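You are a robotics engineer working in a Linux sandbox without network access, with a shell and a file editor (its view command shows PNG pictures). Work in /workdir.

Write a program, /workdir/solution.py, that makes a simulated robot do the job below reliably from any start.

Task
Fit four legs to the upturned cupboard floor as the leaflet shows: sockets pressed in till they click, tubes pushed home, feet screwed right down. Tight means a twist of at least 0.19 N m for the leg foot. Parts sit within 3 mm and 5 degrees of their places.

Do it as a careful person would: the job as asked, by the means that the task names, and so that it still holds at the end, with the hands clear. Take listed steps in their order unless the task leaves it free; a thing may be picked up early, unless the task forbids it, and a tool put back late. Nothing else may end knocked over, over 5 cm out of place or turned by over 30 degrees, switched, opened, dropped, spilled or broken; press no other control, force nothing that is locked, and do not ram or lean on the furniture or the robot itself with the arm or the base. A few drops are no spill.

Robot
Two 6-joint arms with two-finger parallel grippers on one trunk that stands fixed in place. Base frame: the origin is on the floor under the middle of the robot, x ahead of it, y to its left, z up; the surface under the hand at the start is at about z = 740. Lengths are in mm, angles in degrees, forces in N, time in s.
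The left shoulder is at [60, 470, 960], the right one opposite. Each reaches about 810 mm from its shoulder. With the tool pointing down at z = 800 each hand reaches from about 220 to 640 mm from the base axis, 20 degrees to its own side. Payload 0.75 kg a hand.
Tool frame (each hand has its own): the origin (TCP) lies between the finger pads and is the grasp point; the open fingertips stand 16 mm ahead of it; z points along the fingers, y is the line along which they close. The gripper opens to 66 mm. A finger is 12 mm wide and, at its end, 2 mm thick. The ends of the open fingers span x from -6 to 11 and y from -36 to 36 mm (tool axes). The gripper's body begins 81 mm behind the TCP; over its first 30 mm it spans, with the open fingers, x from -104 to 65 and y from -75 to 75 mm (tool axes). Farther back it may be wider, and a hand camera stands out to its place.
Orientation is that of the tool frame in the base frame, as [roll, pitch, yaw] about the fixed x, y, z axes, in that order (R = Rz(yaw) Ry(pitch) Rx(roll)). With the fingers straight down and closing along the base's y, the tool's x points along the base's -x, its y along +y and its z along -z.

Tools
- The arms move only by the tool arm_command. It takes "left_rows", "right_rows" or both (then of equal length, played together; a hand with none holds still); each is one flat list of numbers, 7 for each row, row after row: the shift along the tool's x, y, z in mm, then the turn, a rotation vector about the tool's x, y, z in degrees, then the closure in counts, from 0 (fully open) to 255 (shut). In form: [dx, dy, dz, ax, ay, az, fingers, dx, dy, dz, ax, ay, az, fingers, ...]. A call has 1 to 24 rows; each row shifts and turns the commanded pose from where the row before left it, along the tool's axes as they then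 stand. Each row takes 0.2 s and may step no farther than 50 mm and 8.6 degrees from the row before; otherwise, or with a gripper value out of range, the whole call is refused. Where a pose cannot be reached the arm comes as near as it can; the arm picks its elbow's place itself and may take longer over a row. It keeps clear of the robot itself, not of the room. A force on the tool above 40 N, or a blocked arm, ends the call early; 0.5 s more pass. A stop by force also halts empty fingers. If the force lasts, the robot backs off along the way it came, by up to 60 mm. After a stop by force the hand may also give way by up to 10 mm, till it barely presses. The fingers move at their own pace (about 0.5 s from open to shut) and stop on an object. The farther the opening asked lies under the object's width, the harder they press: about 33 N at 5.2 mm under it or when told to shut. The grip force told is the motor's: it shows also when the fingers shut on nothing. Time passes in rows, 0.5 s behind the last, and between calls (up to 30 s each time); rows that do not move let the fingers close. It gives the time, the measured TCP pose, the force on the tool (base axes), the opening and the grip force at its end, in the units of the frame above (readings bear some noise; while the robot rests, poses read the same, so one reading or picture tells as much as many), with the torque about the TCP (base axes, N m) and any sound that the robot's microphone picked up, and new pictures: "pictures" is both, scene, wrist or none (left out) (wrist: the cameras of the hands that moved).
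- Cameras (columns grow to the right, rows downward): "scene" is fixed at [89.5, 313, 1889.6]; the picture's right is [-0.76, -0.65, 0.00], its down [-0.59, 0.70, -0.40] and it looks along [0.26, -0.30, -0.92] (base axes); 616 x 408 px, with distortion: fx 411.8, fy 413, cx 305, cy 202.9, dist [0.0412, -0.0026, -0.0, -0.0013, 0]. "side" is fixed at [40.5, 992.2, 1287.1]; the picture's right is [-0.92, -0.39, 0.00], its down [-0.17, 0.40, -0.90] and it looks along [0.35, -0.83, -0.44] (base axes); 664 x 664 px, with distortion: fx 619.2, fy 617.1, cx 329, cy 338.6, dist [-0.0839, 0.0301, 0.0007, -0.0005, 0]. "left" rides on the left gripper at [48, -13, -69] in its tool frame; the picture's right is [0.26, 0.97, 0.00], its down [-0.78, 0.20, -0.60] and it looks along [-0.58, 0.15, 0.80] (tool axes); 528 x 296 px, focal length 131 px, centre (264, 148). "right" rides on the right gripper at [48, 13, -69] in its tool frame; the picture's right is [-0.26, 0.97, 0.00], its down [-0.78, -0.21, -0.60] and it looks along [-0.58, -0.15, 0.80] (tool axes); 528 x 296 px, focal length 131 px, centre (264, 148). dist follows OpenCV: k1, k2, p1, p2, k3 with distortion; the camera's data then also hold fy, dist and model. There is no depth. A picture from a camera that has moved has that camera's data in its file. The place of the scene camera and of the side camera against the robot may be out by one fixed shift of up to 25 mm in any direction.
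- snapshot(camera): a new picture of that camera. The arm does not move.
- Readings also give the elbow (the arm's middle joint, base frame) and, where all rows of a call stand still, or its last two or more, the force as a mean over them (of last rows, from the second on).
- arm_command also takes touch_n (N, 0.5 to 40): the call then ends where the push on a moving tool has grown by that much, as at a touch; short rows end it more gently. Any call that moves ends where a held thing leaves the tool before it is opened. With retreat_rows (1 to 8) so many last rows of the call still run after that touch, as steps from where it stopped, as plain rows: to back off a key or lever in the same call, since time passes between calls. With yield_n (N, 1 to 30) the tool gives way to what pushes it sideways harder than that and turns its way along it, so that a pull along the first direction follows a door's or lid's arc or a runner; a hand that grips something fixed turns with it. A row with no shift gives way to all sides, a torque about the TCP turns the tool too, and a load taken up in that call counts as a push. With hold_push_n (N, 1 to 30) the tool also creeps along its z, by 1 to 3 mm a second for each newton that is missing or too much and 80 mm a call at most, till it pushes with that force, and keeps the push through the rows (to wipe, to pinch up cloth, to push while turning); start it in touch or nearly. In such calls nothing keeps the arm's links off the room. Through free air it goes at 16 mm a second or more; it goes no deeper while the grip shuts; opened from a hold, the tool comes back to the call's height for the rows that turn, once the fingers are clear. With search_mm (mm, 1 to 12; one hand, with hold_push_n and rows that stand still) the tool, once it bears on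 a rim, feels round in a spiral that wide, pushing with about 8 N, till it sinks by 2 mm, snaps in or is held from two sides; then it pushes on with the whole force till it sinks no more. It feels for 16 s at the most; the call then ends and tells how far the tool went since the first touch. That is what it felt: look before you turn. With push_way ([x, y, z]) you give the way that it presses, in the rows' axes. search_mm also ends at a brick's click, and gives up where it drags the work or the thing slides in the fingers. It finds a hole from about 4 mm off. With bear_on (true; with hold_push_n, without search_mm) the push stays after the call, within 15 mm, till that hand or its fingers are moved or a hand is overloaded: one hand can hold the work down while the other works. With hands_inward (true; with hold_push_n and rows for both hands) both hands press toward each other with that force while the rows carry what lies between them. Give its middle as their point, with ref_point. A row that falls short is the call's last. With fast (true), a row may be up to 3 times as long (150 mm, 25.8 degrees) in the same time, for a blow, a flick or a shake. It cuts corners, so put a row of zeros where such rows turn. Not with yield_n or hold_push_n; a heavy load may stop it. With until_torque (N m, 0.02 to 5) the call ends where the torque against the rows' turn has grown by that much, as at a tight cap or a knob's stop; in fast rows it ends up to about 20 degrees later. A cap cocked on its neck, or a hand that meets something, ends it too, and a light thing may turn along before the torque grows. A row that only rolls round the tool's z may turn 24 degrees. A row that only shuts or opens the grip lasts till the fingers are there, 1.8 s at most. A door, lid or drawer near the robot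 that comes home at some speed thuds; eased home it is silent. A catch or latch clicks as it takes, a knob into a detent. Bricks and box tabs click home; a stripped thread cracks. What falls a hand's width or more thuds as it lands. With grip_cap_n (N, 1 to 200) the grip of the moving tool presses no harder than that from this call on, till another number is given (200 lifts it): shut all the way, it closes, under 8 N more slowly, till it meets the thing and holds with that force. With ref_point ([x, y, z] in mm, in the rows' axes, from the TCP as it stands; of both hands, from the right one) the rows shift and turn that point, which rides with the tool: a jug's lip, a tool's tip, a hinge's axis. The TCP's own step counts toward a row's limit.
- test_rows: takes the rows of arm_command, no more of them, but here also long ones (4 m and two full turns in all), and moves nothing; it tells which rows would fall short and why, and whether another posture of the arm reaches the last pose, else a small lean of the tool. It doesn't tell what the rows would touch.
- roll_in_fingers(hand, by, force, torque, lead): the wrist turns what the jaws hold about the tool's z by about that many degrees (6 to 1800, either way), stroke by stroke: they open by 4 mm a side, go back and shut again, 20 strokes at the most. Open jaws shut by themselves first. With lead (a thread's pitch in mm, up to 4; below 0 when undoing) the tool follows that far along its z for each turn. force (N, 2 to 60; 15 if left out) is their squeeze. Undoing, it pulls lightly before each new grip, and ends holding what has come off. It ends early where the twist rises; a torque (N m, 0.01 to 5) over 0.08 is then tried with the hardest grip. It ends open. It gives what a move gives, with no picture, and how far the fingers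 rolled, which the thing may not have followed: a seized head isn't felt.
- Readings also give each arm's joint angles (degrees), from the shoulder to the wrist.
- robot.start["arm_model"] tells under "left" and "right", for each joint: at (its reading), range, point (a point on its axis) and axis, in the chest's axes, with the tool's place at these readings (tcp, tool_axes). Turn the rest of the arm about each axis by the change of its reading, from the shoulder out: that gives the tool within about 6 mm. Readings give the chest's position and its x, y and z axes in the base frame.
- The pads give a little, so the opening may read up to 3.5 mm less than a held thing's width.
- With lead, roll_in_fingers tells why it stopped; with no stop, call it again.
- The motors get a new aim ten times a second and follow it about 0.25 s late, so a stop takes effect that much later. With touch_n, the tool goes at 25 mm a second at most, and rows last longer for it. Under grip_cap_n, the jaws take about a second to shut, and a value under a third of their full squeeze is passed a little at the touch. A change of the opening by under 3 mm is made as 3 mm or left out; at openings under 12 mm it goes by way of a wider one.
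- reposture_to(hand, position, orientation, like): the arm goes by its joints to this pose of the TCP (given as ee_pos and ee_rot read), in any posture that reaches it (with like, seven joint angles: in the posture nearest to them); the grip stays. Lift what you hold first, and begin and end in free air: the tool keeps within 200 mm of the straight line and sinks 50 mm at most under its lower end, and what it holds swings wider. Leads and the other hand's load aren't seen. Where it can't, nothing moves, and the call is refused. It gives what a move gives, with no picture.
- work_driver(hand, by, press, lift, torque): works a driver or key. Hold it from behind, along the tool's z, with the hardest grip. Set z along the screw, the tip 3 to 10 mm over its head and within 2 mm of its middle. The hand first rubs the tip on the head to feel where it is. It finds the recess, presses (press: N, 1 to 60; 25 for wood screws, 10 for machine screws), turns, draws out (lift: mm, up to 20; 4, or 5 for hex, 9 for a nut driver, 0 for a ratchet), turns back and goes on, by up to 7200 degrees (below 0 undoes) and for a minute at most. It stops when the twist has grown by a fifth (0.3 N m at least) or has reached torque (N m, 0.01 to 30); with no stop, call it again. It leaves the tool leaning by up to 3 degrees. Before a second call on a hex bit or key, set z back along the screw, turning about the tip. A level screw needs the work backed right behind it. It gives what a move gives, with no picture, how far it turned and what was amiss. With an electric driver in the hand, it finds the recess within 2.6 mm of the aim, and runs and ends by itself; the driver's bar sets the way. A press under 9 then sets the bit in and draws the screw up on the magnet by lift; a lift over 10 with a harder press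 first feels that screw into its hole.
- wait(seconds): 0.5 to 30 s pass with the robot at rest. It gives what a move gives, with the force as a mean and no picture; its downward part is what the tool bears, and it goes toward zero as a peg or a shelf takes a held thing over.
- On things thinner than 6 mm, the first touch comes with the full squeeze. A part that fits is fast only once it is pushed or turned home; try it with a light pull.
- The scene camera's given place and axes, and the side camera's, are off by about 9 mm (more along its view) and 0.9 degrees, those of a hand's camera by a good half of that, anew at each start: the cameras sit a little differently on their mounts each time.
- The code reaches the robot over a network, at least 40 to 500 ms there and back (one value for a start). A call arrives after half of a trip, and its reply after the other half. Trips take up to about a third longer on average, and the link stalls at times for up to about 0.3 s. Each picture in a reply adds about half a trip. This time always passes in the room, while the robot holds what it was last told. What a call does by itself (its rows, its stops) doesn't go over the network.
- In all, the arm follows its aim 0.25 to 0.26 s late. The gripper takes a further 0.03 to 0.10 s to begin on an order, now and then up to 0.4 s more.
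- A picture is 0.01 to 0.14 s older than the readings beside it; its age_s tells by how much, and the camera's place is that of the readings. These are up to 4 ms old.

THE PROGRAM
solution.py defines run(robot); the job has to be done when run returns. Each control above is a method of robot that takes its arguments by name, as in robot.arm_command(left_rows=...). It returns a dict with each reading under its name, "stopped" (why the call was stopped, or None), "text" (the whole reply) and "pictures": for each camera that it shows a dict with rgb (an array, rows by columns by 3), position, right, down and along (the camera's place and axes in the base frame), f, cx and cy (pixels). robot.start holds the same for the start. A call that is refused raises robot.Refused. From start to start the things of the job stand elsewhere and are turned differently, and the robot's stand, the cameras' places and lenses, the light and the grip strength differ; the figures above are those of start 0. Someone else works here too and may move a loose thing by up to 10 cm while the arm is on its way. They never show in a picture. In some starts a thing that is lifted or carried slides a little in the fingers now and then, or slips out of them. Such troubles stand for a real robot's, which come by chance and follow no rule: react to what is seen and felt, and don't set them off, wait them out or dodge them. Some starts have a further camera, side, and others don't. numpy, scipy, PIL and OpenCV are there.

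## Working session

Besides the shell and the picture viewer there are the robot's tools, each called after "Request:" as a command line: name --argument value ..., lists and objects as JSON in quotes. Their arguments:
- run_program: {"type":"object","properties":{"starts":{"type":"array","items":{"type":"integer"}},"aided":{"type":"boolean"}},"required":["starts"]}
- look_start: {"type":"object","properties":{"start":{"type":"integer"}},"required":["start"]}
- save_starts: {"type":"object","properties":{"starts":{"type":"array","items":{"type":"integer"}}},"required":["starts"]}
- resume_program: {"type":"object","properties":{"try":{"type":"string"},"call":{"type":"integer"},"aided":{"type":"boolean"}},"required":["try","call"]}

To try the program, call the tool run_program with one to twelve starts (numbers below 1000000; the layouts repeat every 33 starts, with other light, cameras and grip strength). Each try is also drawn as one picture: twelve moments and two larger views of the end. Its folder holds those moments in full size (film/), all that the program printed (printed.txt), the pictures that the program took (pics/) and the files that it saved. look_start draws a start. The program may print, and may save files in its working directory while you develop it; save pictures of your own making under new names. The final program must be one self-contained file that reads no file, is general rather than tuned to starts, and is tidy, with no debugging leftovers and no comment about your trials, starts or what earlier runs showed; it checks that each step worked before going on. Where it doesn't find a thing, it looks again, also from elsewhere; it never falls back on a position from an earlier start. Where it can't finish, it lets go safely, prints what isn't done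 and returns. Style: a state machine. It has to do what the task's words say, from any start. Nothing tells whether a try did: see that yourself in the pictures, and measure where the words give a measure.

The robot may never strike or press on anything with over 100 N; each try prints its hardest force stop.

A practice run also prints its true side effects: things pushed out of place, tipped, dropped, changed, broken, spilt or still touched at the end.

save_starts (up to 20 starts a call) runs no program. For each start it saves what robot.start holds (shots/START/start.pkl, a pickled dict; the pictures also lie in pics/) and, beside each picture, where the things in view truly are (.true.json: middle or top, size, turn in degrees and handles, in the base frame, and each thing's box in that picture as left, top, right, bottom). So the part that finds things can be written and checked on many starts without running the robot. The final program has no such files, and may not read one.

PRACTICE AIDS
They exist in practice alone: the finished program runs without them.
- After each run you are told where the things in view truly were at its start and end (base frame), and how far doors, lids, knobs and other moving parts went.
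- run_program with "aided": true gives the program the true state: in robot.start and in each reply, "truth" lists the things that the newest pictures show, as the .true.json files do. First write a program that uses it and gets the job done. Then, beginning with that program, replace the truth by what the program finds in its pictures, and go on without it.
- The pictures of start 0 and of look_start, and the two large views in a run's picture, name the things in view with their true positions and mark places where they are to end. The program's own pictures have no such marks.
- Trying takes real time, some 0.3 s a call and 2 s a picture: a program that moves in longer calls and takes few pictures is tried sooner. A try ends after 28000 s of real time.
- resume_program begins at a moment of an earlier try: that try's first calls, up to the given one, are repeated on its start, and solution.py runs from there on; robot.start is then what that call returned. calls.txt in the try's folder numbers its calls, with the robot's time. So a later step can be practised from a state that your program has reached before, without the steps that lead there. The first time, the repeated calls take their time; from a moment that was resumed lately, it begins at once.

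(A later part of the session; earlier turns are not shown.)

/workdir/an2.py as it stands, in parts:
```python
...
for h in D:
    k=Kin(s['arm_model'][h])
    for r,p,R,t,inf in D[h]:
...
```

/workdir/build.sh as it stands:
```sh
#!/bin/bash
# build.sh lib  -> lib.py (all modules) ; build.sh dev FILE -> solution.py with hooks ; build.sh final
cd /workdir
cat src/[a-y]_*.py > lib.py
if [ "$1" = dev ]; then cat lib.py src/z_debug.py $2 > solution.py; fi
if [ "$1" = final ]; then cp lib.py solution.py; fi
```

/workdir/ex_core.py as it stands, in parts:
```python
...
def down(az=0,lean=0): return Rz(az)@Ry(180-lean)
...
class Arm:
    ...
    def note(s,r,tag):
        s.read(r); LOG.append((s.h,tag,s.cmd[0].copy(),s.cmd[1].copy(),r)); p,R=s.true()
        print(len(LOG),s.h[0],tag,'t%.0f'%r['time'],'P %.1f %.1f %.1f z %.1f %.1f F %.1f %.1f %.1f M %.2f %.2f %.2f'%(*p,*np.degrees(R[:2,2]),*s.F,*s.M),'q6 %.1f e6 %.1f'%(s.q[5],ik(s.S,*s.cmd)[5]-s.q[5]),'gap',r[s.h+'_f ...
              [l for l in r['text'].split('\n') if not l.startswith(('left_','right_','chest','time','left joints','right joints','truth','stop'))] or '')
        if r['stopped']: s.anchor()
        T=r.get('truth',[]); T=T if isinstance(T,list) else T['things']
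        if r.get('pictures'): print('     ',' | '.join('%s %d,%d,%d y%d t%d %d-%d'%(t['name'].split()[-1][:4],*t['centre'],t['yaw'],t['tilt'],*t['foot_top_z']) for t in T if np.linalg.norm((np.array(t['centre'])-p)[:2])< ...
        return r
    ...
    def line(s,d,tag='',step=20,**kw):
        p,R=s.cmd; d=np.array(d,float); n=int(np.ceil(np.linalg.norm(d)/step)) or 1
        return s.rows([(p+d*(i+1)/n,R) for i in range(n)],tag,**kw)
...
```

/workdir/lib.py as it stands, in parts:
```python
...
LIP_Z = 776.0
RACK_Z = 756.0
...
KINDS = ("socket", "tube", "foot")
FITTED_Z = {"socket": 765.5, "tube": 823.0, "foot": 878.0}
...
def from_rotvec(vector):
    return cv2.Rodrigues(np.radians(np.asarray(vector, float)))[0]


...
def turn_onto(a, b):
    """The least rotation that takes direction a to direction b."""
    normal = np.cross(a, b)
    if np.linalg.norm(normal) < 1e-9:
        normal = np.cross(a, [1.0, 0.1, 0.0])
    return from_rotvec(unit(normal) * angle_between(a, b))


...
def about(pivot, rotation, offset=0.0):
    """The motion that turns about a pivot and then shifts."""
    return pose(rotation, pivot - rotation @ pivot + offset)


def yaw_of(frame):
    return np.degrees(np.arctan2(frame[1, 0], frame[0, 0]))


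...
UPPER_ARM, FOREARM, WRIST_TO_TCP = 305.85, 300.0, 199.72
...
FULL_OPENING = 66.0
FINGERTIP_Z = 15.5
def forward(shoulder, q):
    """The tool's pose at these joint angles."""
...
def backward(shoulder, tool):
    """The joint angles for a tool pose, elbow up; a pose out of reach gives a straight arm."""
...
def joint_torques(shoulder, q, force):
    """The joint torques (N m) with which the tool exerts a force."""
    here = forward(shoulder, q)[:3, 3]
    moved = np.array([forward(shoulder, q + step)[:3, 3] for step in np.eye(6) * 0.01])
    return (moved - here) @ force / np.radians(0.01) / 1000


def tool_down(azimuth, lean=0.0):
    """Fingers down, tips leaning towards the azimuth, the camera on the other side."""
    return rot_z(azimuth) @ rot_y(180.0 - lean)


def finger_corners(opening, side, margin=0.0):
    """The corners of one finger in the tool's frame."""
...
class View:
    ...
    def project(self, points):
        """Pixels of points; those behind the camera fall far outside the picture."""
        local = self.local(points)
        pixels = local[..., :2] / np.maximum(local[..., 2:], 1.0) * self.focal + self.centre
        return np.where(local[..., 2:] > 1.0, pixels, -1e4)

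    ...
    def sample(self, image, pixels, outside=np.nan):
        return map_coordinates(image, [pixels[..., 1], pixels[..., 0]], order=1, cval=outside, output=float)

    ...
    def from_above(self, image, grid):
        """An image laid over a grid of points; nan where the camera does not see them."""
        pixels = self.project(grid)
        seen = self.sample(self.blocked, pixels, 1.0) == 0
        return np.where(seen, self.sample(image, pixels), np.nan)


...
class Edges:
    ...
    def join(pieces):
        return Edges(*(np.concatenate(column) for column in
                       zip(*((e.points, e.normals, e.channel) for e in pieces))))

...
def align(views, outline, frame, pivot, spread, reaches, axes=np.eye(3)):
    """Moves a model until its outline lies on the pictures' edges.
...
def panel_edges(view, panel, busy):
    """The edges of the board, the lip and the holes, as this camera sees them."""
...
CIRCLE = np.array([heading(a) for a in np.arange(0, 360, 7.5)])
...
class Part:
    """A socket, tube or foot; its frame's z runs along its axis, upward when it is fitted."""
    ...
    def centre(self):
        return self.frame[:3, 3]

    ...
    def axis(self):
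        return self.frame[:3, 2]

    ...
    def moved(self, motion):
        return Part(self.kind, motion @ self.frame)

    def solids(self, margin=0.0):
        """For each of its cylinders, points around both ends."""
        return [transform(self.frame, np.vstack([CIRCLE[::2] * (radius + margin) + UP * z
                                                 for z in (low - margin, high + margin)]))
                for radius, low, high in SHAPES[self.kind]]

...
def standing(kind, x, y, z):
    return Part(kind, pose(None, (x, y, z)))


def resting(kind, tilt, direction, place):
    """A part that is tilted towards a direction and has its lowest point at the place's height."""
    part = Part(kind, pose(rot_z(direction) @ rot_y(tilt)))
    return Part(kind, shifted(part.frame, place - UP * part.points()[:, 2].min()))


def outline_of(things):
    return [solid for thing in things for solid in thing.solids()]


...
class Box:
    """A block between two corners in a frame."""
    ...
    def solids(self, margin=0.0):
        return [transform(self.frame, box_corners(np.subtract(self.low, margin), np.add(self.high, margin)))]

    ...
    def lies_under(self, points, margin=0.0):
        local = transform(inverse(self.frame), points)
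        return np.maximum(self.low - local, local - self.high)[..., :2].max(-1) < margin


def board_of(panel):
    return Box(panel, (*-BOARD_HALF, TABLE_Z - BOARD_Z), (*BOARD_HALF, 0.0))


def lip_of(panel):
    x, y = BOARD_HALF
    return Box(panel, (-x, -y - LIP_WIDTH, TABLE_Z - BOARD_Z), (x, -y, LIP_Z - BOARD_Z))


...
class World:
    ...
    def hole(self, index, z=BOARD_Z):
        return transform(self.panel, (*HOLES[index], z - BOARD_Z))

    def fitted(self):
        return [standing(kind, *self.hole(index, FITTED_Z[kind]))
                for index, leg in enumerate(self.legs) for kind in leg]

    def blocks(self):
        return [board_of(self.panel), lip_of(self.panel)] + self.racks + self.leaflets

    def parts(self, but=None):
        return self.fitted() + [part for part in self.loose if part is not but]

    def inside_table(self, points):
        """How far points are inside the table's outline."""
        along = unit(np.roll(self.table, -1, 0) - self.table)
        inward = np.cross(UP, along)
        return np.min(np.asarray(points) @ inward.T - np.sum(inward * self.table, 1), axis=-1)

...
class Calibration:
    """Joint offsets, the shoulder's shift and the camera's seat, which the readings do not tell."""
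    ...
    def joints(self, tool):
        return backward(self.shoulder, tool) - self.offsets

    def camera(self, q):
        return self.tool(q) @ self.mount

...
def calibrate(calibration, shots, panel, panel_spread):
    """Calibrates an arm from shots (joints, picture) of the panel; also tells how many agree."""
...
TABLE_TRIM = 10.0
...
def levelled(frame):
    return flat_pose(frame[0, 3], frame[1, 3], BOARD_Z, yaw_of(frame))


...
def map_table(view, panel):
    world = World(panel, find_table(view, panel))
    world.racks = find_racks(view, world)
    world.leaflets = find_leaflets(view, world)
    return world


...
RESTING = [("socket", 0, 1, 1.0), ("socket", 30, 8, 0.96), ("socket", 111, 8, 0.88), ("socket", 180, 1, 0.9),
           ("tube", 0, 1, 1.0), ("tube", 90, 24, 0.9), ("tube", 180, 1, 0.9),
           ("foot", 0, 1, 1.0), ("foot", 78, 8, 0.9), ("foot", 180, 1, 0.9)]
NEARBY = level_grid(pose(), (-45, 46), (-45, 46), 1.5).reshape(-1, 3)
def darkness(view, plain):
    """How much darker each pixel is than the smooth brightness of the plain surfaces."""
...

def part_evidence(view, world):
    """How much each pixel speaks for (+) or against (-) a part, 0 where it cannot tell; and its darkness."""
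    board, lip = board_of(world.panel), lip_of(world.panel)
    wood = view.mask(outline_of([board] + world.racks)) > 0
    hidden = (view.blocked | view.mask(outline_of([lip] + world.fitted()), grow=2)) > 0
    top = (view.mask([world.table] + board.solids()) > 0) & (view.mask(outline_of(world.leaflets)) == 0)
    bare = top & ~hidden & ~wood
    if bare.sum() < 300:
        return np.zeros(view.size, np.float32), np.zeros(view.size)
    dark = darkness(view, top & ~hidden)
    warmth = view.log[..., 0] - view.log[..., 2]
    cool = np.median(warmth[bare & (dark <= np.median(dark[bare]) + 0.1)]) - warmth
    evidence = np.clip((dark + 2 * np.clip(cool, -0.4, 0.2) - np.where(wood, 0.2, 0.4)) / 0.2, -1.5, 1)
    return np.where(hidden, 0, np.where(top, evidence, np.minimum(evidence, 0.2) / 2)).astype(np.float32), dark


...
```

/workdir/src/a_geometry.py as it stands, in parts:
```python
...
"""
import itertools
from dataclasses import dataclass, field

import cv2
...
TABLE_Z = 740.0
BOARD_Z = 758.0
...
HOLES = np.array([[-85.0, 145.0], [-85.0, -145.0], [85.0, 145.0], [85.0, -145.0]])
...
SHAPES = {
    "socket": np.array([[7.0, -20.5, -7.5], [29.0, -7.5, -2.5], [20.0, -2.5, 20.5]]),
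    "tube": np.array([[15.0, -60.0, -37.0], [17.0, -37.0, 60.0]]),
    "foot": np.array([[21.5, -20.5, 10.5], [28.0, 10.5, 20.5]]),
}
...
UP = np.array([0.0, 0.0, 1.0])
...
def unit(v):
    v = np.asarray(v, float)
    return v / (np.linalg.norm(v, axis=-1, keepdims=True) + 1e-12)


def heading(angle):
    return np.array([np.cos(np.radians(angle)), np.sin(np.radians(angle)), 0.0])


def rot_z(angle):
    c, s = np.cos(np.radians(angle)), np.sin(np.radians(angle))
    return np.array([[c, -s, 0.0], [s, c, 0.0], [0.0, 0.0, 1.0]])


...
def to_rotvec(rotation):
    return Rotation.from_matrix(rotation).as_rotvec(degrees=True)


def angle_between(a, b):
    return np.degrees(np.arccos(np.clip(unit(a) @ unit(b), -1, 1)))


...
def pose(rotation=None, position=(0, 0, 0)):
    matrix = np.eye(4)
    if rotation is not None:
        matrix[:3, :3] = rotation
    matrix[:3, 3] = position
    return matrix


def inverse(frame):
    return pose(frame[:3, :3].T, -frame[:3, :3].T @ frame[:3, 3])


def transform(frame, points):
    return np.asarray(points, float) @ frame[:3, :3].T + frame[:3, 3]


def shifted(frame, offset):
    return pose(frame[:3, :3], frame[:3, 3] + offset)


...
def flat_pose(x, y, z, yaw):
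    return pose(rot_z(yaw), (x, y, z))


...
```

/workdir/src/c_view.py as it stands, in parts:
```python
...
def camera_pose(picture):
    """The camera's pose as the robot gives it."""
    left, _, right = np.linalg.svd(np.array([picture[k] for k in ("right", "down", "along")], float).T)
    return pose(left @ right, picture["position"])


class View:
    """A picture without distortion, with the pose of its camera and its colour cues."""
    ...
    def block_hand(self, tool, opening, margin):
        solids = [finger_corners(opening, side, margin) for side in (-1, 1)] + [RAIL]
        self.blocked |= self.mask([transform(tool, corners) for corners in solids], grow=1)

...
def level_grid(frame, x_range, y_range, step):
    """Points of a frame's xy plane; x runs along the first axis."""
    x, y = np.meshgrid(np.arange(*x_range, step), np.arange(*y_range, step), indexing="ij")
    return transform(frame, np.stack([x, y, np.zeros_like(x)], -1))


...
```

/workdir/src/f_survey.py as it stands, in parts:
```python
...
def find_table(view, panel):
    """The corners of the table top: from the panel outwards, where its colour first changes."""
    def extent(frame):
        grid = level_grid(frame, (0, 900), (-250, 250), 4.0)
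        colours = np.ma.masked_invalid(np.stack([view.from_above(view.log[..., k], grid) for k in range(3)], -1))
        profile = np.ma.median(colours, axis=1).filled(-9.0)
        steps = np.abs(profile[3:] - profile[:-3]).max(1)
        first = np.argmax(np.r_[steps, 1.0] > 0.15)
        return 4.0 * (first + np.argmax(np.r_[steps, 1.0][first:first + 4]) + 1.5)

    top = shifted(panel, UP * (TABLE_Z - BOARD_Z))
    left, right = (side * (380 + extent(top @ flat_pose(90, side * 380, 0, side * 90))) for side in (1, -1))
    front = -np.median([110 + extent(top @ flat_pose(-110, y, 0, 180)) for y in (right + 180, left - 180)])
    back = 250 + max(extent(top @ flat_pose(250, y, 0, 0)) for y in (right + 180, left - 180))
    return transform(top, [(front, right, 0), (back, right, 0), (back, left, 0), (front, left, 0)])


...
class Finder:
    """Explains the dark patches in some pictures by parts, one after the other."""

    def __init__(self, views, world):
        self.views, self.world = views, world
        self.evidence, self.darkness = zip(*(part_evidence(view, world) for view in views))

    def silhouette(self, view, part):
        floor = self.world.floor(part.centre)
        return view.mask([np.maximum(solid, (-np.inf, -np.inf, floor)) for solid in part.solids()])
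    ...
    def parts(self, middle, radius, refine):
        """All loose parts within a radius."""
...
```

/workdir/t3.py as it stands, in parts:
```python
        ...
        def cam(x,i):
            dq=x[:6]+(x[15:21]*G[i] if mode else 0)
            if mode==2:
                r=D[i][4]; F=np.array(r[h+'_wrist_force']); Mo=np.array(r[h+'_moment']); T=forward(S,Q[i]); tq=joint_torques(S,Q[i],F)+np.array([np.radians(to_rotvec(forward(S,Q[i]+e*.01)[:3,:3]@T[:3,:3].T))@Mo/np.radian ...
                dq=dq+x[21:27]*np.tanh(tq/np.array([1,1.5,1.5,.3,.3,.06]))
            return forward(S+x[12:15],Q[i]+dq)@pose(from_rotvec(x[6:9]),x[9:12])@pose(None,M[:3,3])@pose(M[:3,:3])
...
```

```bash
cd /workdir; cat > src/g_arm.py <<'E'


# ---------------------------------------------------------------------------------------------
# Moving an arm
# ---------------------------------------------------------------------------------------------

class Trouble(Exception):
    """A step did not go as planned."""


class Blocked(Trouble):
    """A force stopped the arm."""


class Dropped(Trouble):
    """The held part has left the fingers."""


class Arm:
    """Steers one arm in its joints, making up for their play, sag and softness.

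    aim holds the joint angles of the commanded pose and q the measured ones. A joint follows its
    aim only once the friction is overcome; sense tells which way each one was last drawn.
    """

    PLAY = np.array([0.6, 1.1, 1.0, 0.25, 0.4, 0.6])
    STIFFNESS = np.array([4.5, 4.5, 4.5, 1.5, 1.5, 1.0])

    def __init__(self, robot, side):
        self.robot, self.side = robot, side
        self.sign = 1 if side == "left" else -1
        self.shoulder = np.add(robot.start["chest position"], robot.start["arm_model"][side]["point"][1])
        self.held, self.closure, self.heard = None, 0, ""
        self.read(robot.start)
        mount = inverse(forward(self.shoulder, self.q)) @ camera_pose(robot.start["pictures"][side])
        self.calibration = Calibration(self.shoulder, mount)
        self.aim, self.sense, self.slack = self.q.copy(), np.zeros(6), np.zeros(6)

    @property
    def tool(self):
        return self.calibration.tool(self.q)

    @property
    def load(self):
        """The held part in the base frame."""
        return self.held.moved(self.tool)

    def read(self, reply):
        def value(name):
            return reply[f"{self.side}_{name}"]
        rotation = Rotation.from_euler("xyz", value("ee_rot"), degrees=True).as_matrix()
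        self.q = backward(self.shoulder, pose(rotation, value("ee_pos")))
        self.force = np.array(reply.get(f"{self.side}_mean force", value("wrist_force")))
        self.opening = value("finger_gap")
        self.heard += str(reply.get("heard", ""))

    def send(self, rows, **options):
        reply = self.robot.arm_command(**{f"{self.side}_rows": [float(x) for x in np.ravel(rows)]}, **options)
        self.read(reply)
        stopped = reply["stopped"] or ""
        if "stopped in row" in stopped:
            self.aim, self.sense = self.q.copy(), np.zeros(6)
        if self.held and (self.opening < 20 or "left the" in stopped):
            raise Dropped(f"the {self.held.kind} slipped out of the {self.side} hand")
        if "stopped in row" in stopped:
            raise Blocked(f"the {self.side} arm was stopped: {stopped}")
        return reply

    def rows_to(self, goal, step):
        """Rows that take the aim to the goal, evenly in the joints and at most step mm apart."""
        rolling = np.abs(goal - self.aim)[:5].max() < 1e-6
        for count in itertools.count(1):
            frames = [forward(self.shoulder, q) for q in np.linspace(self.aim, goal, count + 1)]
            moves = [inverse(a) @ b for a, b in zip(frames, frames[1:])]
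            rows = np.array([[*move[:3, 3], *to_rotvec(move[:3, :3]), self.closure] for move in moves])
            if (np.linalg.norm(rows[:, :3], axis=1).max() <= step
                    and np.linalg.norm(rows[:, 3:6], axis=1).max() <= (23.0 if rolling else 8.4)):
                break
        if rolling:
            rows[:, :5] = 0.0
        self.aim = np.array(goal)
        return list(rows)

    def follow(self, aims, step, rest=1, **options):
        """Plays a series of aims and then some rows at rest."""
        rows = [row for aim in aims for row in self.rows_to(aim, step)] + [[0] * 6 + [self.closure]] * rest
        while len(rows) > 24:
            self.send(rows[:22])
            rows = rows[22:]
        return self.send(rows, **options)

    def anchor(self):
        """Makes the robot's commanded pose equal to the aim; for use in free air."""
        frame = forward(self.shoulder, self.aim)
        angles = Rotation.from_matrix(frame[:3, :3]).as_euler("xyz", degrees=True)
        self.read(self.robot.reposture_to(hand=self.side, position=frame[:3, 3].tolist(), orientation=angles.tolist()))

    def travel(self, route):
        """Goes through free air by way of some postures."""
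        sag = np.array([0, -0.6, -0.5, 0, 0, 0])
        self.follow([q + sag for q in route], 32 if self.held else 45)
        self.sense = np.zeros(6)

    def sense_for(self, q, way):
        change = self.calibration.joints(shifted(self.calibration.tool(q), 10 * unit(way))) - q
        return np.where(change < -0.03, -1.0, 1.0)

    def settle(self, tool, way=-UP, tip=(0, 0, 0), tolerance=0.7):
        """Brings the tool exactly to a pose, with the play taken up for a move along the way."""
        target = self.calibration.joints(tool)
        sense = self.sense_for(target, way)
        for _ in range(5):
            error = target - self.q
            miss = transform(self.tool, tip) - transform(tool, tip)
            along = miss @ unit(way)
            if (np.array_equal(sense, self.sense) and np.linalg.norm(miss - along * unit(way)) < tolerance
                    and abs(along) < 2.5 and np.abs(error).max() < 0.8):
                break
            ahead = error * sense
            hooked = (self.sense != sense) | (ahead < -0.06)
            unknown = self.PLAY * (self.sense != sense) * np.where(self.sense == 0, 0.3, 0.8)
            goal = self.aim + np.where(hooked | (ahead > 0), error, 0) + sense * unknown
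            start = np.where(hooked & (ahead < 1.6 * self.PLAY), goal - sense * 1.6 * self.PLAY, self.aim)
            shares = ([0, 0] if np.any(start != self.aim) else []) + [0.45, 0.75, 0.92, 1]
            self.follow([start + (goal - start) * share for share in shares], 12)
            self.sense = sense
        self.slack = self.aim - self.q

    def advance(self, offset, step=4.0, **options):
        """Shifts the tool a short way in a straight line."""
        here, count = self.tool, int(np.ceil(np.linalg.norm(offset) / 15))
        changes = [self.calibration.joints(shifted(here, np.multiply(offset, k / count))) - self.q
                   for k in range(1, count + 1)]
        sense = np.where(np.abs(changes[-1]) > 0.15, np.sign(changes[-1]), self.sense)
        taken_up = (sense - self.sense) * self.PLAY / 2
        aims = [self.aim + taken_up + change for change in [0] * bool(taken_up.any()) + changes]
        self.sense, self.slack = sense, self.slack + taken_up
        return self.follow(aims, step, **options)

    def give(self, force):
        """How far the aim has to lead the joints for the tool to exert a force."""
        return joint_torques(self.shoulder, self.q, np.asarray(force, float)) / self.STIFFNESS

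    def press(self, newtons):
        """Presses down on what the tool touches, free of side loads, until it reads about that force."""
        aim, asked = self.q + self.slack, min(newtons - 3.0, 0.85 * newtons)
        for _ in range(4):
            self.follow(np.linspace(self.aim, aim + self.give(-UP * asked), 4)[1:], 6, rest=2)
            missing = newtons - self.force[2]
            if missing < 1.5:
                break
            asked += min(0.9 * missing, 10.0)

    def relax(self):
        """Takes all load off the tool without moving it."""
        self.follow([self.q + self.slack - self.sense * self.PLAY / 2], 6)
        self.slack = self.slack - self.sense * self.PLAY / 2
        self.sense = np.zeros(6)

    def roll(self, angle):
        self.follow([self.aim + (0, 0, 0, 0, 0, angle)], 1, rest=2)

    def open(self, opening=FULL_OPENING):
        self.held = None
        self.closure = int(round(255 * (1 - opening / FULL_OPENING)))
        self.follow([], 0, rest=2)

    def shut(self):
        self.closure = 255
        self.follow([], 0, rest=2)

    def picture(self):
        return self.follow([], 0, pictures="wrist")["pictures"][self.side]

    def look(self):
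        view = View(self.picture(), self.calibration.camera(self.q))
        view.block_hand(self.tool, self.opening, 1.5)
        return view
E
cat > src/h_planning.py <<'E'


# ---------------------------------------------------------------------------------------------
# Planning routes, grasps and places
# ---------------------------------------------------------------------------------------------

HAND_BLOCKS = [((-40, -76, -110), (30, 76, -64)), ((30, -38, -100), (66, 38, -64)), ((-122, -35, -145), (-40, 35, -85))]
LONGEST_SPAN = 598.0

# Where along its axis a part is gripped from above and, when it is upside down, from below.
GRIP_AT = {"socket": (15.0, -5.0), "tube": (45.0, -47.0), "foot": (15.5, -8.0)}
PITCHES = (0, 15, -15, 30, -30, 45, -45, 55, -55, 125, -125, 135, -135, 150, -150)
SPINS = np.arange(0, 360, 15)


@functools.lru_cache(maxsize=None)
def hand_shape(opening):
    """Points on the hand in the tool's frame, each with the distance that it has to keep."""
    points = []
    for side in (-1, 1):
        tip, root = finger_corners(opening, side).reshape(2, 4, 3)
        for share in (0, 0.08, 0.18, 0.3, 0.45, 0.6, 0.8, 1):
            ring = tip + (root - tip) * share
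            points += [(*point, 6 * share) for point in [*ring, *(ring[:2] + ring[2:]) / 2]]
    for low, high in HAND_BLOCKS:
        axes = [np.linspace(a, b, int((b - a) / 24) + 2) for a, b in zip(low, high)]
        points += [(*point, 8) for point in itertools.product(*axes)]
    points += [(0, 0, -z, 58) for z in (140, 170, 200, 230)]
    return np.array(points)


def grip_width(kind, height):
    return 2 * max(radius for radius, low, high in SHAPES[kind] if low <= height <= high)


def reach(arm, tool):
    """The joint angles for a tool pose, or None if the arm does not reach it with ease."""
    if np.linalg.norm(tool[:3, 3] - tool[:3, 2] * WRIST_TO_TCP - arm.calibration.shoulder) > LONGEST_SPAN:
        return None
    q = arm.calibration.joints(tool)
    easy = -60 < q[1] < 67 and q[2] < 160 and abs(q[3]) < 100 and 14 < q[4] < 120 and abs(q[5]) < 168
    return q if easy else None


def strain(q):
    """A cost for postures with a stretched elbow, a straight wrist or a far rolled hand."""
    return max(0, 50 - q[2]) / 6 + max(0, 35 - q[4]) / 6 + abs(q[3]) / 30 + abs(q[5]) / 60


def within_reach(arm, tool):
    """The tool pose, drawn towards the shoulder as far as needed to reach it."""
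    inward = unit((arm.shoulder - tool[:3, 3]) * (1, 1, 0))
    for distance in range(0, 300, 10):
        q = reach(arm, shifted(tool, inward * distance))
        if q is not None:
            return q
    return None


def backed_off(tool, distance):
    return shifted(tool, -distance * tool[:3, 2])


def bearing(arm, point):
    return np.degrees(np.arctan2(*(point - arm.shoulder)[1::-1]))


def distance_from(arm, point):
    return np.linalg.norm((point - arm.shoulder)[..., :2], axis=-1)


@dataclass
class Grasp:
    """A tool pose at a part, with the width to be gripped and the opening for the approach."""
    arm: Arm
    part: Part
    tool: np.ndarray
    pitch: float
    width: float
    opening: float
    cost: float

    @property
    def held(self):
        return self.part.moved(inverse(self.tool))


class Planner:
    """Finds postures and routes that keep the hand and its load clear of everything known."""

    def __init__(self, world):
        self.world = world

    def room(self, tools, opening, held=None, but=None):
        """For each tool pose, how far the hand and its load are from touching something."""
        shape = hand_shape(int(round(opening)))
        if held:
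            body = np.vstack([np.linspace(*np.split(solid[::2], 2), 5).reshape(-1, 3) for solid in held.solids()])
            shape = np.vstack([shape, np.c_[body, np.full(len(body), 2.0)]])
        tools = np.array(tools)
        points = shape[:, :3] @ tools[:, :3, :3].transpose(0, 2, 1) + tools[:, None, :3, 3]
        gaps = np.minimum(points[..., 2] - TABLE_Z, 90.0)
        for thing in self.world.blocks() + self.world.parts(but):
            corners = np.vstack(thing.solids())
            near = np.all((points > corners.min(0) - 90) & (points < corners.max(0) + 90), axis=-1)
            gaps[near] = np.minimum(gaps[near], thing.distance(points[near]))
        return np.min(gaps - shape[:, 3], axis=1)

    def route(self, arm, goal):
        """Postures that lead to the goal: straight, or by way of places as little higher as needed."""
        def room_along(postures):
            tools = []
            for a, b in zip(postures, postures[1:]):
                tools += map(arm.calibration.tool, np.linspace(a, b, 2 + int(np.abs(b - a) @ (8, 8, 6, 3, 3, 2) / 22)))
            return self.room(tools, arm.opening, arm.held).min()

        ends = [arm.tool, arm.calibration.tool(goal)]
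        needed = min(16.0, self.room(ends, arm.opening, arm.held).min() - 1.0)
        best = (room_along([arm.q, goal]), [goal])
        for lift, inward in itertools.product((0, 30, 60, 100, 140, 180, 230), (0, 90)):
            if best[0] >= needed:
                break
            height = max(end[2, 3] for end in ends) + lift
            above = [shifted(end, UP * (height - end[2, 3])) for end in ends]
            ways = [within_reach(arm, tool) for tool in above]
            if all(q is not None for q in ways):
                if inward:
                    middle = arm.calibration.tool(np.mean(ways, 0))
                    ways.insert(1, reach(arm, shifted(middle, -inward * heading(bearing(arm, middle[:3, 3])))))
                ways = [q for q in ways if q is not None] + [goal]
                best = max(best, (room_along([arm.q] + ways), ways), key=lambda option: option[0])
        if best[0] < min(needed, 0.0) - 4.0:
            raise Trouble(f"no free way for the {arm.side} hand")
        return best[1]

    def easiest(self, arm, options, opening, held=None, but=None):
        """Of some options, each a list of tool poses, the index and cost of the best; None if none will do."""
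        postures = [[reach(arm, tool) for tool in tools] for tools in options]
        possible = [k for k, qs in enumerate(postures) if all(q is not None for q in qs)]
        if not possible:
            return None
        rooms = self.room([tool for k in possible for tool in options[k]], opening, held, but)
        rooms = rooms.reshape(len(possible), -1).min(1)
        costs = [(max(map(strain, postures[k])) + max(0, 10 - room) / 2, k) for k, room in zip(possible, rooms) if room > 0.5]
        return min(costs)[::-1] if costs else None

    def grasp(self, arm, part, pitch):
        """The best grasp in which the tool is pitched so much against the part's axis, or None."""
        height = GRIP_AT[part.kind][abs(pitch) > 90]
        width = grip_width(part.kind, height)
        tools = [part.frame @ pose(tool_down(spin, pitch), UP * height) for spin in SPINS]
        tools = [tool for tool in tools if angle_between(tool[:3, 2], -UP) < 64]
        options = [[tool, backed_off(tool, 25), backed_off(tool, 55), shifted(tool, UP * 35)] for tool in tools]
        for opening in sorted({min(FULL_OPENING, width + extra) for extra in (20, 12)}, reverse=True):
            best = self.easiest(arm, options, opening, but=part)
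            if best:
                tool = tools[best[0]]
                cost = best[1] + min(abs(pitch), 180 - abs(pitch)) / 12 + angle_between(tool[:3, 2], -UP) / 20
                return Grasp(arm, part, tool, pitch, width, opening, cost)
        return None

    def placing(self, arm, held, target, opening, but=None, hover=30.0):
        """The best tool pose in which the held part is the target, or None."""
        tools = [target.frame @ pose(rot_z(spin)) @ inverse(held.frame) for spin in SPINS]
        tools = [tool for tool in tools if angle_between(tool[:3, 2], -UP) < 64]
        best = self.easiest(arm, [[tool, shifted(tool, UP * hover), backed_off(tool, 40)] for tool in tools], opening, but=but)
        return tools[best[0]] if best else None

    def free_spots(self, part, on_panel, keep_clear=()):
        """Level places with room for a part to stand, and how much room each has."""
        world = self.world
        spots = level_grid(pose(), (200, 700), (-700, 700), 20.0).reshape(-1, 3)
        on_board = board_of(world.panel).lies_under(spots, -25) & on_panel
        spots[:, 2] = np.where(on_board, BOARD_Z, TABLE_Z)
        room = world.inside_table(spots) - 15.0
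        for thing in world.blocks() + world.parts(but=part) + list(keep_clear):
            room = np.minimum(room, np.min([thing.distance(spots + UP * z) for z in (10, 60)], axis=0)
                              if not (isinstance(thing, Box) and thing.high[2] == 0 and thing.frame is world.panel)
                              else np.where(on_board, np.inf, thing.distance(spots + UP * 10)))
        for index in range(len(HOLES)):
            room = np.minimum(room, np.linalg.norm(spots - world.hole(index), axis=1))
        return spots[room > 38], room[room > 38]

    def staging(self, part, arms, takers, tilt=0.0, **where):
        """A grasp, and a place to set the part down where one of the takers gets it straight from above."""
        grasps = [self.grasp(arm, part, pitch) for arm in arms for pitch in PITCHES]
        spots, rooms = self.free_spots(part, **where)
        options = []
        for grasp, taker in itertools.product(filter(None, grasps), takers):
            lean = abs(abs(grasp.pitch) - tilt)
            stretch = distance_from(grasp.arm, spots) - WRIST_TO_TCP * np.sin(np.radians(lean))
            far = np.maximum(distance_from(taker, spots), stretch)
            costs = (grasp.cost + np.linalg.norm(spots - part.centre, axis=1) / 150 + np.maximum(0, 90 - rooms) / 12
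                     + np.maximum(0, far - 520) / 15 + np.maximum(0, 330 - np.minimum(distance_from(taker, spots), stretch)) / 20)
            options += [(cost, grasp, taker, spot) for cost, spot, d in zip(costs, spots, far) if d < 572 and lean < 60]
        tries = collections.Counter()
        for _, grasp, taker, spot in sorted(options, key=lambda option: option[0]):
            tries[id(grasp)] += 1
            if tries[id(grasp)] > 6:
                continue
            for turn in (0,) if tilt == 0 else (180, 90, -90, 0):
                target = resting(part.kind, tilt, bearing(grasp.arm, spot) + turn, spot)
                if self.placing(grasp.arm, grasp.held, target, grasp.opening, but=part) is not None and (
                        tilt or self.without(part).grasp(taker, target, 0)):
                    return grasp, target
        return None

    def without(self, part):
        return Planner(replace(self.world, loose=[other for other in self.world.loose if other is not part]))
E
python3 - <<'E'
s=open('/workdir/src/a_geometry.py').read()
s=s.replace("import itertools\nfrom dataclasses import dataclass, field\n","import collections\nimport enum\nimport functools\nimport itertools\nfrom dataclasses import dataclass, field, replace\n")
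open('/workdir/src/a_geometry.py','w').write(s)
s=open('/workdir/src/f_survey.py').read()
s=s.replace("front = -np.median([110 + extent(top @ flat_pose(-110, y, 0, 180)) for y in (right + 180, left - 180)])","front = -110 - max(extent(top @ flat_pose(-110, y, 0, 180)) for y in (right + 180, 0, left - 180))")
open('/workdir/src/f_survey.py','w').write(s)
E
```

```text
(no output)
```

```bash
cd /workdir; python3 - <<'E'
s=open('src/f_survey.py').read()
a=s.index('def part_evidence(')
s=s[:a]+'''def visible(view, part):
    """The share of a part that is in the picture and not behind the hand."""
    return np.mean(view.sample(view.blocked, view.project(part.points()), 1.0) == 0)


class Sight:
    """How much each pixel of a view speaks for (+) or against (-) a loose part; 0 where it cannot tell."""

    def __init__(self, view, world):
        self.view, self.world = view, world
        board, lip = board_of(world.panel), lip_of(world.panel)
        wood = view.mask(outline_of([board] + world.racks)) > 0
        top = (view.mask([world.table] + board.solids()) > 0) & (view.mask(outline_of(world.leaflets)) == 0)
        self.telling = (view.blocked | view.mask(outline_of([lip] + world.fitted()), grow=2)) == 0
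        self.dark, self.evidence = np.zeros(view.size), np.zeros(view.size, np.float32)
        bare = top & self.telling & ~wood
        if bare.sum() < 300:
            self.telling[:] = False
            return
        self.dark = darkness(view, top & self.telling)
        warmth = view.log[..., 0] - view.log[..., 2]
        cool = np.median(warmth[bare & (self.dark <= np.median(self.dark[bare]) + 0.1)]) - warmth
        evidence = np.clip((self.dark + 2 * np.clip(cool, -0.4, 0.2) - np.where(wood, 0.2, 0.4)) / 0.2, -1.5, 1)
        self.evidence[self.telling] = np.where(top, evidence, np.minimum(evidence, 0.2) / 2)[self.telling]

    def sharpness(self, points):
        """Pixels per mm at these points; 0 where they are not seen."""
        seen = self.view.sample(self.telling.astype(np.uint8), self.view.project(points), 0.0)
        return seen * self.view.focal[0] / np.linalg.norm(points - self.view.eye, axis=-1)

    def silhouette(self, part):
        floor = self.world.floor(part.centre)
        return self.view.mask([np.maximum(solid, (-np.inf, -np.inf, floor)) for solid in part.solids()])

    def pixel_area(self, point):
        local = self.view.local((*point[:2], LIP_Z))
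        return max(local[2], 1.0) ** 3 / np.linalg.norm(local) / self.view.focal[0] ** 2

    def score(self, part, seed):
        """The area (mm^2) that the part explains, less if it has the wrong look."""
        return cv2.sumElems(self.evidence * self.silhouette(part))[0] * self.pixel_area(seed) * self.likeness(part)

    def likeness(self, part):
        """A weight that is lower where grey looks black, or a flat end hollow, or the other way round."""
        facing = part.axis @ unit(self.view.eye - part.centre)
        end = UP * SHAPES[part.kind][-1, 2] * np.sign(facing) * (1.0 if abs(facing) > 0.6 else 0.3)
        disc = np.vstack([CIRCLE[::3] * radius for radius in (3, 6, 9, 12)])
        shades = self.view.from_above(self.dark, transform(part.frame, disc + end))
        if not np.isfinite(shades).all():
            return 0.9
        light, middle, deep = np.percentile(shades, (10, 50, 95))
        if part.kind == "tube":
            return np.interp(middle, (0.65, 1.0), (1.0, 0.7))
        weight = np.interp(middle, (0.5, 0.8), (0.7, 1.0))
        if abs(facing) < 0.6:
            return weight * 0.95
        hollow = np.interp(deep - light, (0.08, 0.2), (0.0, 1.0))
        opening_seen = (facing > 0) == (part.kind == "socket")
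        return weight * (0.85 + 0.15 * (hollow if opening_seen else 1 - hollow))

    def gains(self, part, offsets):
        """The evidence that the part would cover if it were shifted by each of the offsets."""
        mask = self.silhouette(part)
        x, y, width, height = cv2.boundingRect(mask)
        if not width:
            return 0.0
        shifts = np.clip(self.view.project(part.centre + offsets) - self.view.project(part.centre), -60, 60)
        pad = int(np.abs(shifts).max()) + 2
        window = np.pad(self.evidence, pad)[y:y + height + 2 * pad, x:x + width + 2 * pad]
        match = cv2.matchTemplate(window, mask[y:y + height, x:x + width].astype(np.float32), cv2.TM_CCORR)
        return self.view.sample(match, shifts + pad) * self.pixel_area(part.centre)

    def erase(self, part):
        np.minimum(self.evidence, 0, out=self.evidence, where=self.view.mask(part.solids(), grow=1) > 0)


def guesses_at(world, seed):
    """Parts in all resting poses at the seed, each with the belief that it gets."""
    floor = world.floor(seed)
    for kind, tilt, count, belief in RESTING:
        sunk = floor == RACK_Z and tilt == 0 and kind != "foot"
        for direction in np.arange(count) * 360 / count:
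            yield resting(kind, tilt, direction, np.array([*seed[:2], TABLE_Z if sunk else floor])), belief
    for part in world.loose:
        if np.linalg.norm((part.centre - seed)[:2]) < 45:
            yield part, 1.0


def explain(sights, world, seed):
    """The part that best explains the patch at the seed, and the area that it explains."""
    def slide(part, distance):
        offsets = NEARBY[np.linalg.norm(NEARBY, axis=1) <= distance]
        gains = sum(sight.gains(part, offsets) for sight in sights) - np.linalg.norm(offsets, axis=1)
        return Part(part.kind, shifted(part.frame, offsets[np.argmax(gains)]))

    def score(part):
        return np.mean([sight.score(part, seed) for sight in sights])

    guesses = [(slide(part, 45 if part.kind == "tube" else 20), belief) for part, belief in guesses_at(world, seed)]
    guesses.sort(key=lambda guess: -guess[1] * score(guess[0]))
    results = []
    for part, belief in guesses[:6]:
        tilt = 8.0 if 10 < part.tilt < 170 else 2.0
        fit = align_part([sight.view for sight in sights], slide(part, 10), outline_of([lip_of(world.panel)]),
                         (tilt, tilt, tilt, 5, 5, 2), (5, 4, 3, 2), floor=world.floor(part.centre))
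        part = Part(part.kind, fit.frame)
        results.append((part, belief * (0.7 + 0.3 * fit.share) * score(part)))
    return max(results, key=lambda result: result[1])


def find_parts(views, world, middle, radius):
    """Explains the dark patches within a radius by loose parts, the plainest patch first."""
    sights = [Sight(view, world) for view in views]
    grid = level_grid(pose(None, (*middle[:2], LIP_Z - 5)), (-radius, radius), (-radius, radius), 4.0)
    untried = (np.linalg.norm((grid - middle)[..., :2], axis=-1) < radius) & (world.inside_table(grid) > -25)
    points = grid[untried]
    pixels, weights = [s.view.project(points) for s in sights], np.array([s.sharpness(points) ** 2 for s in sights])
    found, level, inside = [], np.zeros(untried.shape), untried.copy()
    while len(found) < 16:
        layers = [sight.view.sample(sight.evidence, at, 0.0) for sight, at in zip(sights, pixels)]
        level[inside] = np.clip(np.sum(weights * layers, 0) / (weights.sum(0) + 1e-3), -0.3, 1)
        strength = np.where(untried, cv2.GaussianBlur(level, (0, 0), 2.2), 0)
        if strength.max() < 0.35:
            break
        seed = grid[np.unravel_index(np.argmax(strength), strength.shape)]
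        untried &= np.linalg.norm(grid - seed, axis=-1) > 15
        around = seed + np.vstack([CIRCLE[::4] * 35, CIRCLE[::4] * 20 + UP * 60])
        sharpness = [np.mean(values) * np.mean(values > 0) ** 3 for values in (s.sharpness(around) for s in sights)]
        part, area = explain([sights[k] for k in np.argsort(sharpness)[-3:] if sharpness[k] >= 0.5 * max(sharpness)], world, seed)
        if area > 600 and all(other.distance(part.centre) > 8 for other in found):
            found.append(part)
            for sight in sights:
                sight.erase(part)
    return found


def update_parts(views, world, middle, radius):
    """Replaces what is known of the loose parts within a radius by what the views show plainly."""
    def seen(part):
        return max(visible(view, part) for view in views)

    found = [part for part in find_parts(views, world, middle, radius + 25) if seen(part) > 0.7]
    world.loose = found + [part for part in world.loose
                           if (np.linalg.norm((part.centre - middle)[:2]) > radius or seen(part) < 0.8)
                           and all(other.distance(part.centre) > 8 for other in found)]
'''
open('src/f_survey.py','w').write(s)

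s=open('src/g_arm.py').read()
s=s.replace('''        self.opening = value("finger_gap")
''','''        self.opening, self.readings = value("finger_gap"), value("joint angles")
''')
s=s.replace('''        self.read(self.robot.reposture_to(hand=self.side, position=frame[:3, 3].tolist(), orientation=angles.tolist()))
''','''        self.read(self.robot.reposture_to(hand=self.side, position=frame[:3, 3].tolist(),
                                          orientation=angles.tolist(), like=list(self.readings)))
''')
s=s.replace('''            missing = newtons - self.force[2]
            if missing < 1.5:
                break
''','''            missing = min(newtons - self.force[2], 37.5 - np.linalg.norm(self.force))
            if missing < 1.5:
                break
''')
open('src/g_arm.py','w').write(s)

s=open('src/h_planning.py').read()
a=s.index("        for thing in world.blocks() + world.parts(but=part) + list(keep_clear):"); b=s.index("        for index in range(len(HOLES)):")
s=s[:a]+'''        room = np.minimum(room, np.where(on_board, np.inf, board_of(world.panel).distance(spots + UP * 10)))
        for thing in [lip_of(world.panel)] + world.racks + world.leaflets + world.parts(but=part) + list(keep_clear):
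            room = np.minimum(room, thing.distance(spots + UP * 10))
'''+s[b:]
s+='''

# How far from a shoulder each kind of part is fitted, and how far its hole may overhang the table.
WORK_RADIUS = {"socket": 580.0, "tube": 572.0, "foot": 562.0}
OVERHANG = {"socket": 3.0, "tube": 15.0, "foot": 3.0}


def workable(world, panel, hole, kind, arm, margin=0.0):
    """Whether an arm can fit a part of this kind at a hole, with the panel in this pose."""
    place = transform(panel, (*HOLES[hole], 0.0))
    return (260 < distance_from(arm, place) < WORK_RADIUS[kind] - margin
            and world.inside_table(place) + TABLE_TRIM > margin - OVERHANG[kind])


def footprint(panel):
    """The block that the panel with its lip takes up on the table."""
    return Box(panel, lip_of(panel).low, board_of(panel).high)


def best_panel_pose(world, home, tasks, arms):
    """The place on the table, between the racks, at which most tasks (kind, hole) can be done."""
    rim = np.vstack([np.linspace(rack.solids()[0][k], rack.solids()[0][k + 4], 12) for rack in world.racks for k in (0, 2)]
                    + [np.zeros((1, 3))])
    options = []
    for x, y in itertools.product(np.arange(-175, 60, 5), np.arange(-35, 36, 5)):
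        panel = home @ pose(None, (x, y, 0))
        if world.inside_table(panel[:3, 3]) > 12 and footprint(panel).distance(rim).min() > 14:
            doable = [any(workable(world, panel, hole, kind, arm, 6.0) for arm in arms) for kind, hole in tasks]
            now = sum(done for done, (kind, _) in zip(doable, tasks) if kind == tasks[0][0])
            if now:
                way = np.linalg.norm(panel[:3, 3] - world.panel[:3, 3])
                options.append((1000 * now + 100 * sum(doable) - 0.3 * way - 0.4 * abs(y), x, y))
    if not options:
        raise Trouble("the panel cannot be brought within reach")
    _, x, y = max(options)
    return home @ pose(None, (x, y, 0))
'''
open('src/h_planning.py','w').write(s)
E
cat > src/i_skills.py <<'E'


# ---------------------------------------------------------------------------------------------
# Skills: looking, picking, placing, fitting, screwing and sliding
# ---------------------------------------------------------------------------------------------

# Poses from which an arm is calibrated: place from the panel's middle (y towards the arm's side),
# height, roll of the hand, lean, and direction of the lean.
CALIBRATION_POSES = [(-20, 80, 990, 0, 0, 0), (-60, 80, 930, -90, 0, 0), (-60, 20, 930, -160, 0, 0),
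                     (-80, 130, 930, -40, 25, -70), (0, 80, 930, 0, 25, 0), (-60, 80, 930, 90, 0, 0),
                     (-60, 80, 930, 160, 0, 0), (-80, 150, 930, 40, 25, 70), (-130, 190, 940, 0, -20, 0),
                     (-80, 120, 905, -30, 0, 0)]

# How far above its fitted place a part is when it first meets its seat.
ENTRY = {"socket": 13.0, "tube": 23.0, "foot": 26.0}
THREAD_DEPTH = 12.0
HOVER = 7.0
STROKE = 315.0


def park(arm, planner=None):
    goal = backward(arm.shoulder, pose(tool_down(-88 * arm.sign), arm.shoulder + (10, -255 * arm.sign, 100)))
    if np.abs(goal - arm.q).max() > 3:
        arm.travel(planner.route(arm, goal) if planner else [goal])
        arm.anchor()


def calibration_shots(arm, panel):
    shots = []
    for x, y, z, roll, lean, direction in CALIBRATION_POSES:
        place = np.array([*transform(panel, (x, y * arm.sign, 0))[:2], z])
        rotation = tool_down(bearing(arm, place) + direction * arm.sign, lean) @ rot_z((roll + direction) * arm.sign)
        limit = 545 + WRIST_TO_TCP * np.sin(np.radians(lean)) * np.cos(np.radians(direction)) - max(0, z - 930) / 2
        place -= heading(bearing(arm, place)) * max(0.0, distance_from(arm, place) - limit)
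        arm.travel([arm.calibration.joints(pose(rotation, place))])
        picture = arm.picture()
        shots.append((arm.q, picture))
    return shots


def upright_if_nearly(part):
    return standing(part.kind, *part.centre) if part.tilt < 8 else part


def motion_between(old, new):
    """The least motion that takes one pose of a part to another."""
    return about(old.centre, turn_onto(old.axis, new.axis), new.centre - old.centre)


class Skills:
    """What an arm can do on the table; each skill checks its result and raises Trouble if it fails."""

    def __init__(self, world):
        self.world, self.planner = world, Planner(world)

    def go(self, arm, tool):
        goal = arm.calibration.joints(tool)
        arm.travel(self.planner.route(arm, goal))

    # --- looking -----------------------------------------------------------------------------

    def look_at(self, arm, point, distance=200.0, aside=0.0):
        """A view of a point from above, or None if the arm has no place for it."""
        for lean in (0, 15, 30, 45):
            rotation = from_rotvec(heading(bearing(arm, point)) * aside) @ tool_down(bearing(arm, point), lean)
            tool = backed_off(pose(rotation, point), distance)
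            if self.planner.easiest(arm, [[tool]], arm.opening, arm.held):
                self.go(arm, tool)
                return arm.look()
        return None

    def sweep(self, arm):
        """Views of all the table that is nearer to this arm than to the other."""
        views = []
        for ring, radius in enumerate((300, 470, 640)):
            for angle in np.arange(-80, 60, np.degrees(230 / radius))[::(-1) ** ring]:
                point = np.array([*(arm.shoulder + radius * heading(angle * arm.sign))[:2], LIP_Z])
                if self.world.inside_table(point) > -10 and point[1] * arm.sign > -40:
                    views.append(self.look_at(arm, point))
        return [view for view in views if view]

    def look_around(self, arm, point):
        """Looks at a place from two sides and notes the loose parts there."""
        point = np.array([*point[:2], LIP_Z])
        views = [view for view in (self.look_at(arm, point, 190.0, aside) for aside in (15, -15)) if view]
        if views:
            self.find_panel(views[-1], point)
            update_parts(views, self.world, point, 160.0)

    def find_panel(self, view, near, load=None):
        """The panel as this view shows it, truest at the place near; the world takes it over."""
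        things = self.world.parts() + ([load] if load else [])
        busy = view.blocked | view.mask(outline_of(things), grow=3)
        pivot = np.array([*near[:2], BOARD_Z])
        fit = None
        for offsets in ([(0, 0)], itertools.product((-24, 0, 24), repeat=2)):
            fits = [align([view], lambda v, frame: panel_edges(v, frame, busy), shifted(self.world.panel, (*offset, 0)),
                          pivot, (0.4, 0.4, 2, 8, 8, 2), (7, 5, 3, 2, 2)) for offset in offsets]
            fit = max(fits, key=lambda f: f.found * f.share)
            if fit.share > 0.65:
                break
        if fit.found < 30 or fit.share < 0.55 or np.linalg.eigvalsh(fit.information[3:5, 3:5])[0] < 1.5:
            return None
        self.world.panel = levelled(fit.frame)
        return fit.frame

    def find_load(self, arm, view):
        """Measures how the held part sits between the fingers."""
        tool = arm.tool
        others = outline_of(self.world.parts() + [lip_of(self.world.panel)])
        fit = None
        for slides in ([0], [-5, 5, 10, 16]):
            fits = [align_part([view], Part(arm.held.kind, shifted(arm.load.frame, -UP * slide)), others,
                               (0.7, 5, 0.7, 4, 0.7, 4), (6, 4, 3, 2, 2), tool[:3, :3]) for slide in slides]
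            fit = max(fits + ([fit] if fit else []), key=lambda f: f.share)
            if fit.share > 0.75:
                break
        if fit.share > 0.45:
            arm.held = Part(arm.held.kind, inverse(tool) @ fit.frame)

    # --- picking and placing -----------------------------------------------------------------

    def pick(self, grasp):
        """Picks a part up; False if it is not as it was thought to be, which the world then knows."""
        arm, world = grasp.arm, self.world
        arm.open(grasp.opening)
        self.go(arm, backed_off(grasp.tool, 55))
        update_parts([arm.look()], world, grasp.part.centre, 70.0)
        part = min(world.loose, key=lambda p: np.linalg.norm(p.centre - grasp.part.centre), default=None)
        if (part is None or part.kind != grasp.part.kind or np.linalg.norm(part.centre - grasp.part.centre) > 12
                or angle_between(upright_if_nearly(part).axis, grasp.part.axis) > 12):
            self.look_around(arm, grasp.part.centre)
            return False
        planned = upright_if_nearly(part)
        tool = motion_between(grasp.part, planned) @ grasp.tool
        way, short = tool[:3, 2], 26.0 if abs(grasp.pitch) > 20 else 23.0
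        if self.planner.room([tool, backed_off(tool, short)], grasp.opening, but=part).min() < -1.5:
            return False
        arm.settle(backed_off(tool, short + 6), way, tolerance=1.5)
        fit = align_part([arm.look()], part, outline_of(world.parts(but=part) + [lip_of(world.panel)]),
                         (2, 2, 2, 4, 4, 2), (5, 3, 2, 2), floor=world.floor(part.centre))
        if fit.share < 0.45:
            arm.advance(-30 * way, 12)
            self.look_around(arm, part.centre)
            return False
        seen = Part(part.kind, fit.frame)
        tool = shifted(tool, transform(seen.frame, UP * GRIP_AT[part.kind][abs(grasp.pitch) > 90]) - tool[:3, 3])
        arm.settle(backed_off(tool, short + 3), way, tolerance=1.0)
        arm.advance(way * ((tool[:3, 3] - arm.tool[:3, 3]) @ way), 6)
        if np.linalg.norm(arm.tool[:3, 3] - tool[:3, 3]) > 4.5:
            raise Trouble(f"the fingers did not get down around the {part.kind}")
        arm.shut()
        if not -4.5 < arm.opening - grasp.width < 2.5:
            raise Trouble(f"the fingers did not close on the {part.kind} as they should")
        held = seen.moved(inverse(arm.tool))
        centred = about(held.centre, turn_onto(held.axis, held.axis * (1, 0, 1)), (0, -held.centre[1], 0))
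        arm.held = held.moved(centred)
        world.loose.remove(part)
        arm.advance(UP * 30, 8)
        return True

    def carry(self, arm, target, hover):
        """Takes the held part to a place high above the target."""
        tool = self.planner.placing(arm, arm.held, target, arm.opening + 10, hover=hover)
        if tool is None:
            raise Trouble(f"no posture for placing the {target.kind}")
        self.go(arm, shifted(tool, UP * hover))

    def bring(self, arm, target, gap, tolerance):
        """Brings the held part exactly to a gap above the target."""
        goal = Part(target.kind, shifted(target.frame, UP * gap))
        tip = transform(arm.held.frame, UP * SHAPES[target.kind][0, 1])
        arm.settle(motion_between(arm.load, goal) @ arm.tool, tip=tip, tolerance=tolerance)

    def let_go(self, arm, opening, rise=45.0):
        arm.relax()
        arm.open(opening)
        arm.advance(-rise * arm.tool[:3, 2], 10)

    def set_down(self, arm, target, opening):
        self.carry(arm, target, 28.0)
        self.find_load(arm, arm.look())
        self.bring(arm, target, 9.0, 2.0)
        for _ in range(4):
            before = arm.load.centre[2]
            way = max(before - target.centre[2], 0.0) + 4.5
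            arm.advance(-UP * way, 3)
            if arm.load.centre[2] > before - way + 2.5:
                break
        self.world.loose.append(arm.load)
        self.let_go(arm, opening)

    # --- fitting -----------------------------------------------------------------------------

    def aim_at_seat(self, arm, hole, gap, nudge):
        """Looks and brings the held part over its seat; gives the part as it is to be fitted."""
        kind, view = arm.held.kind, arm.look()
        self.find_load(arm, view)
        panel = self.find_panel(view, self.world.hole(hole), arm.load)
        if panel is None:
            raise Trouble("the panel is not where it was")
        seat = standing(kind, *transform(panel, (*HOLES[hole], FITTED_Z[kind] - BOARD_Z)))
        self.bring(arm, Part(kind, shifted(seat.frame, nudge)), ENTRY[kind] + gap, 0.7 if gap <= HOVER else 2.0)
        return seat

    def insert(self, arm, hole):
        """Lowers the held part into its seat and gives the part as it is to be fitted."""
        kind = arm.held.kind
        self.carry(arm, standing(kind, *self.world.hole(hole, FITTED_Z[kind] + ENTRY[kind])), 24.0)
        self.aim_at_seat(arm, hole, HOVER + 3, 0.0)
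        for nudge in [0.0, 0.0] + [1.8 * heading(angle) for angle in range(0, 360, 72)]:
            seat = self.aim_at_seat(arm, hole, HOVER, nudge)
            entry = seat.centre[2] + ENTRY[kind]
            arm.advance(UP * (entry - 8.0 - arm.load.centre[2]), 3)
            if arm.load.centre[2] < entry - 4.0:
                return seat
            arm.advance(UP * (HOVER + 11), 6)
        raise Trouble(f"the {kind} does not find its seat")

    def fit_socket(self, arm, hole):
        seat = self.insert(arm, hole)
        arm.heard = ""
        for force in (10, 18, 26, 32, 36):
            arm.press(force)
            if "snap" in arm.heard:
                break
        clicked = "snap" in arm.heard
        self.let_go(arm, 58)
        if not clicked:
            raise Trouble("the socket did not click")
        self.world.legs[hole].append(seat.kind)

    def fit_tube(self, arm, hole):
        seat = self.insert(arm, hole)
        arm.advance(UP * (seat.centre[2] - 1.0 - arm.load.centre[2]), 4)
        for force in (15, 28):
            arm.press(force)
        home = arm.load.centre[2] < seat.centre[2] + 2.0
        if not home:
            raise Trouble("the tube does not go home")
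        self.let_go(arm, 54)
        self.world.legs[hole].append(seat.kind)

    def start_foot(self, arm, hole):
        seat = self.insert(arm, hole)
        arm.advance(UP * (seat.centre[2] + THREAD_DEPTH - 1.0 - arm.load.centre[2]), 4)
        arm.press(10)
        if arm.load.centre[2] > seat.centre[2] + THREAD_DEPTH + 3.0:
            raise Trouble("the foot does not sit on the thread")
        foot = arm.load
        self.let_go(arm, FULL_OPENING, 25)
        self.world.legs[hole].append(seat.kind)
        return foot

    def centre_on_foot(self, arm, foot):
        """Puts the open fingers around a foot on its tube, on its axis and rolled back for a stroke."""
        grip = transform(foot.frame, UP * GRIP_AT["foot"][0])
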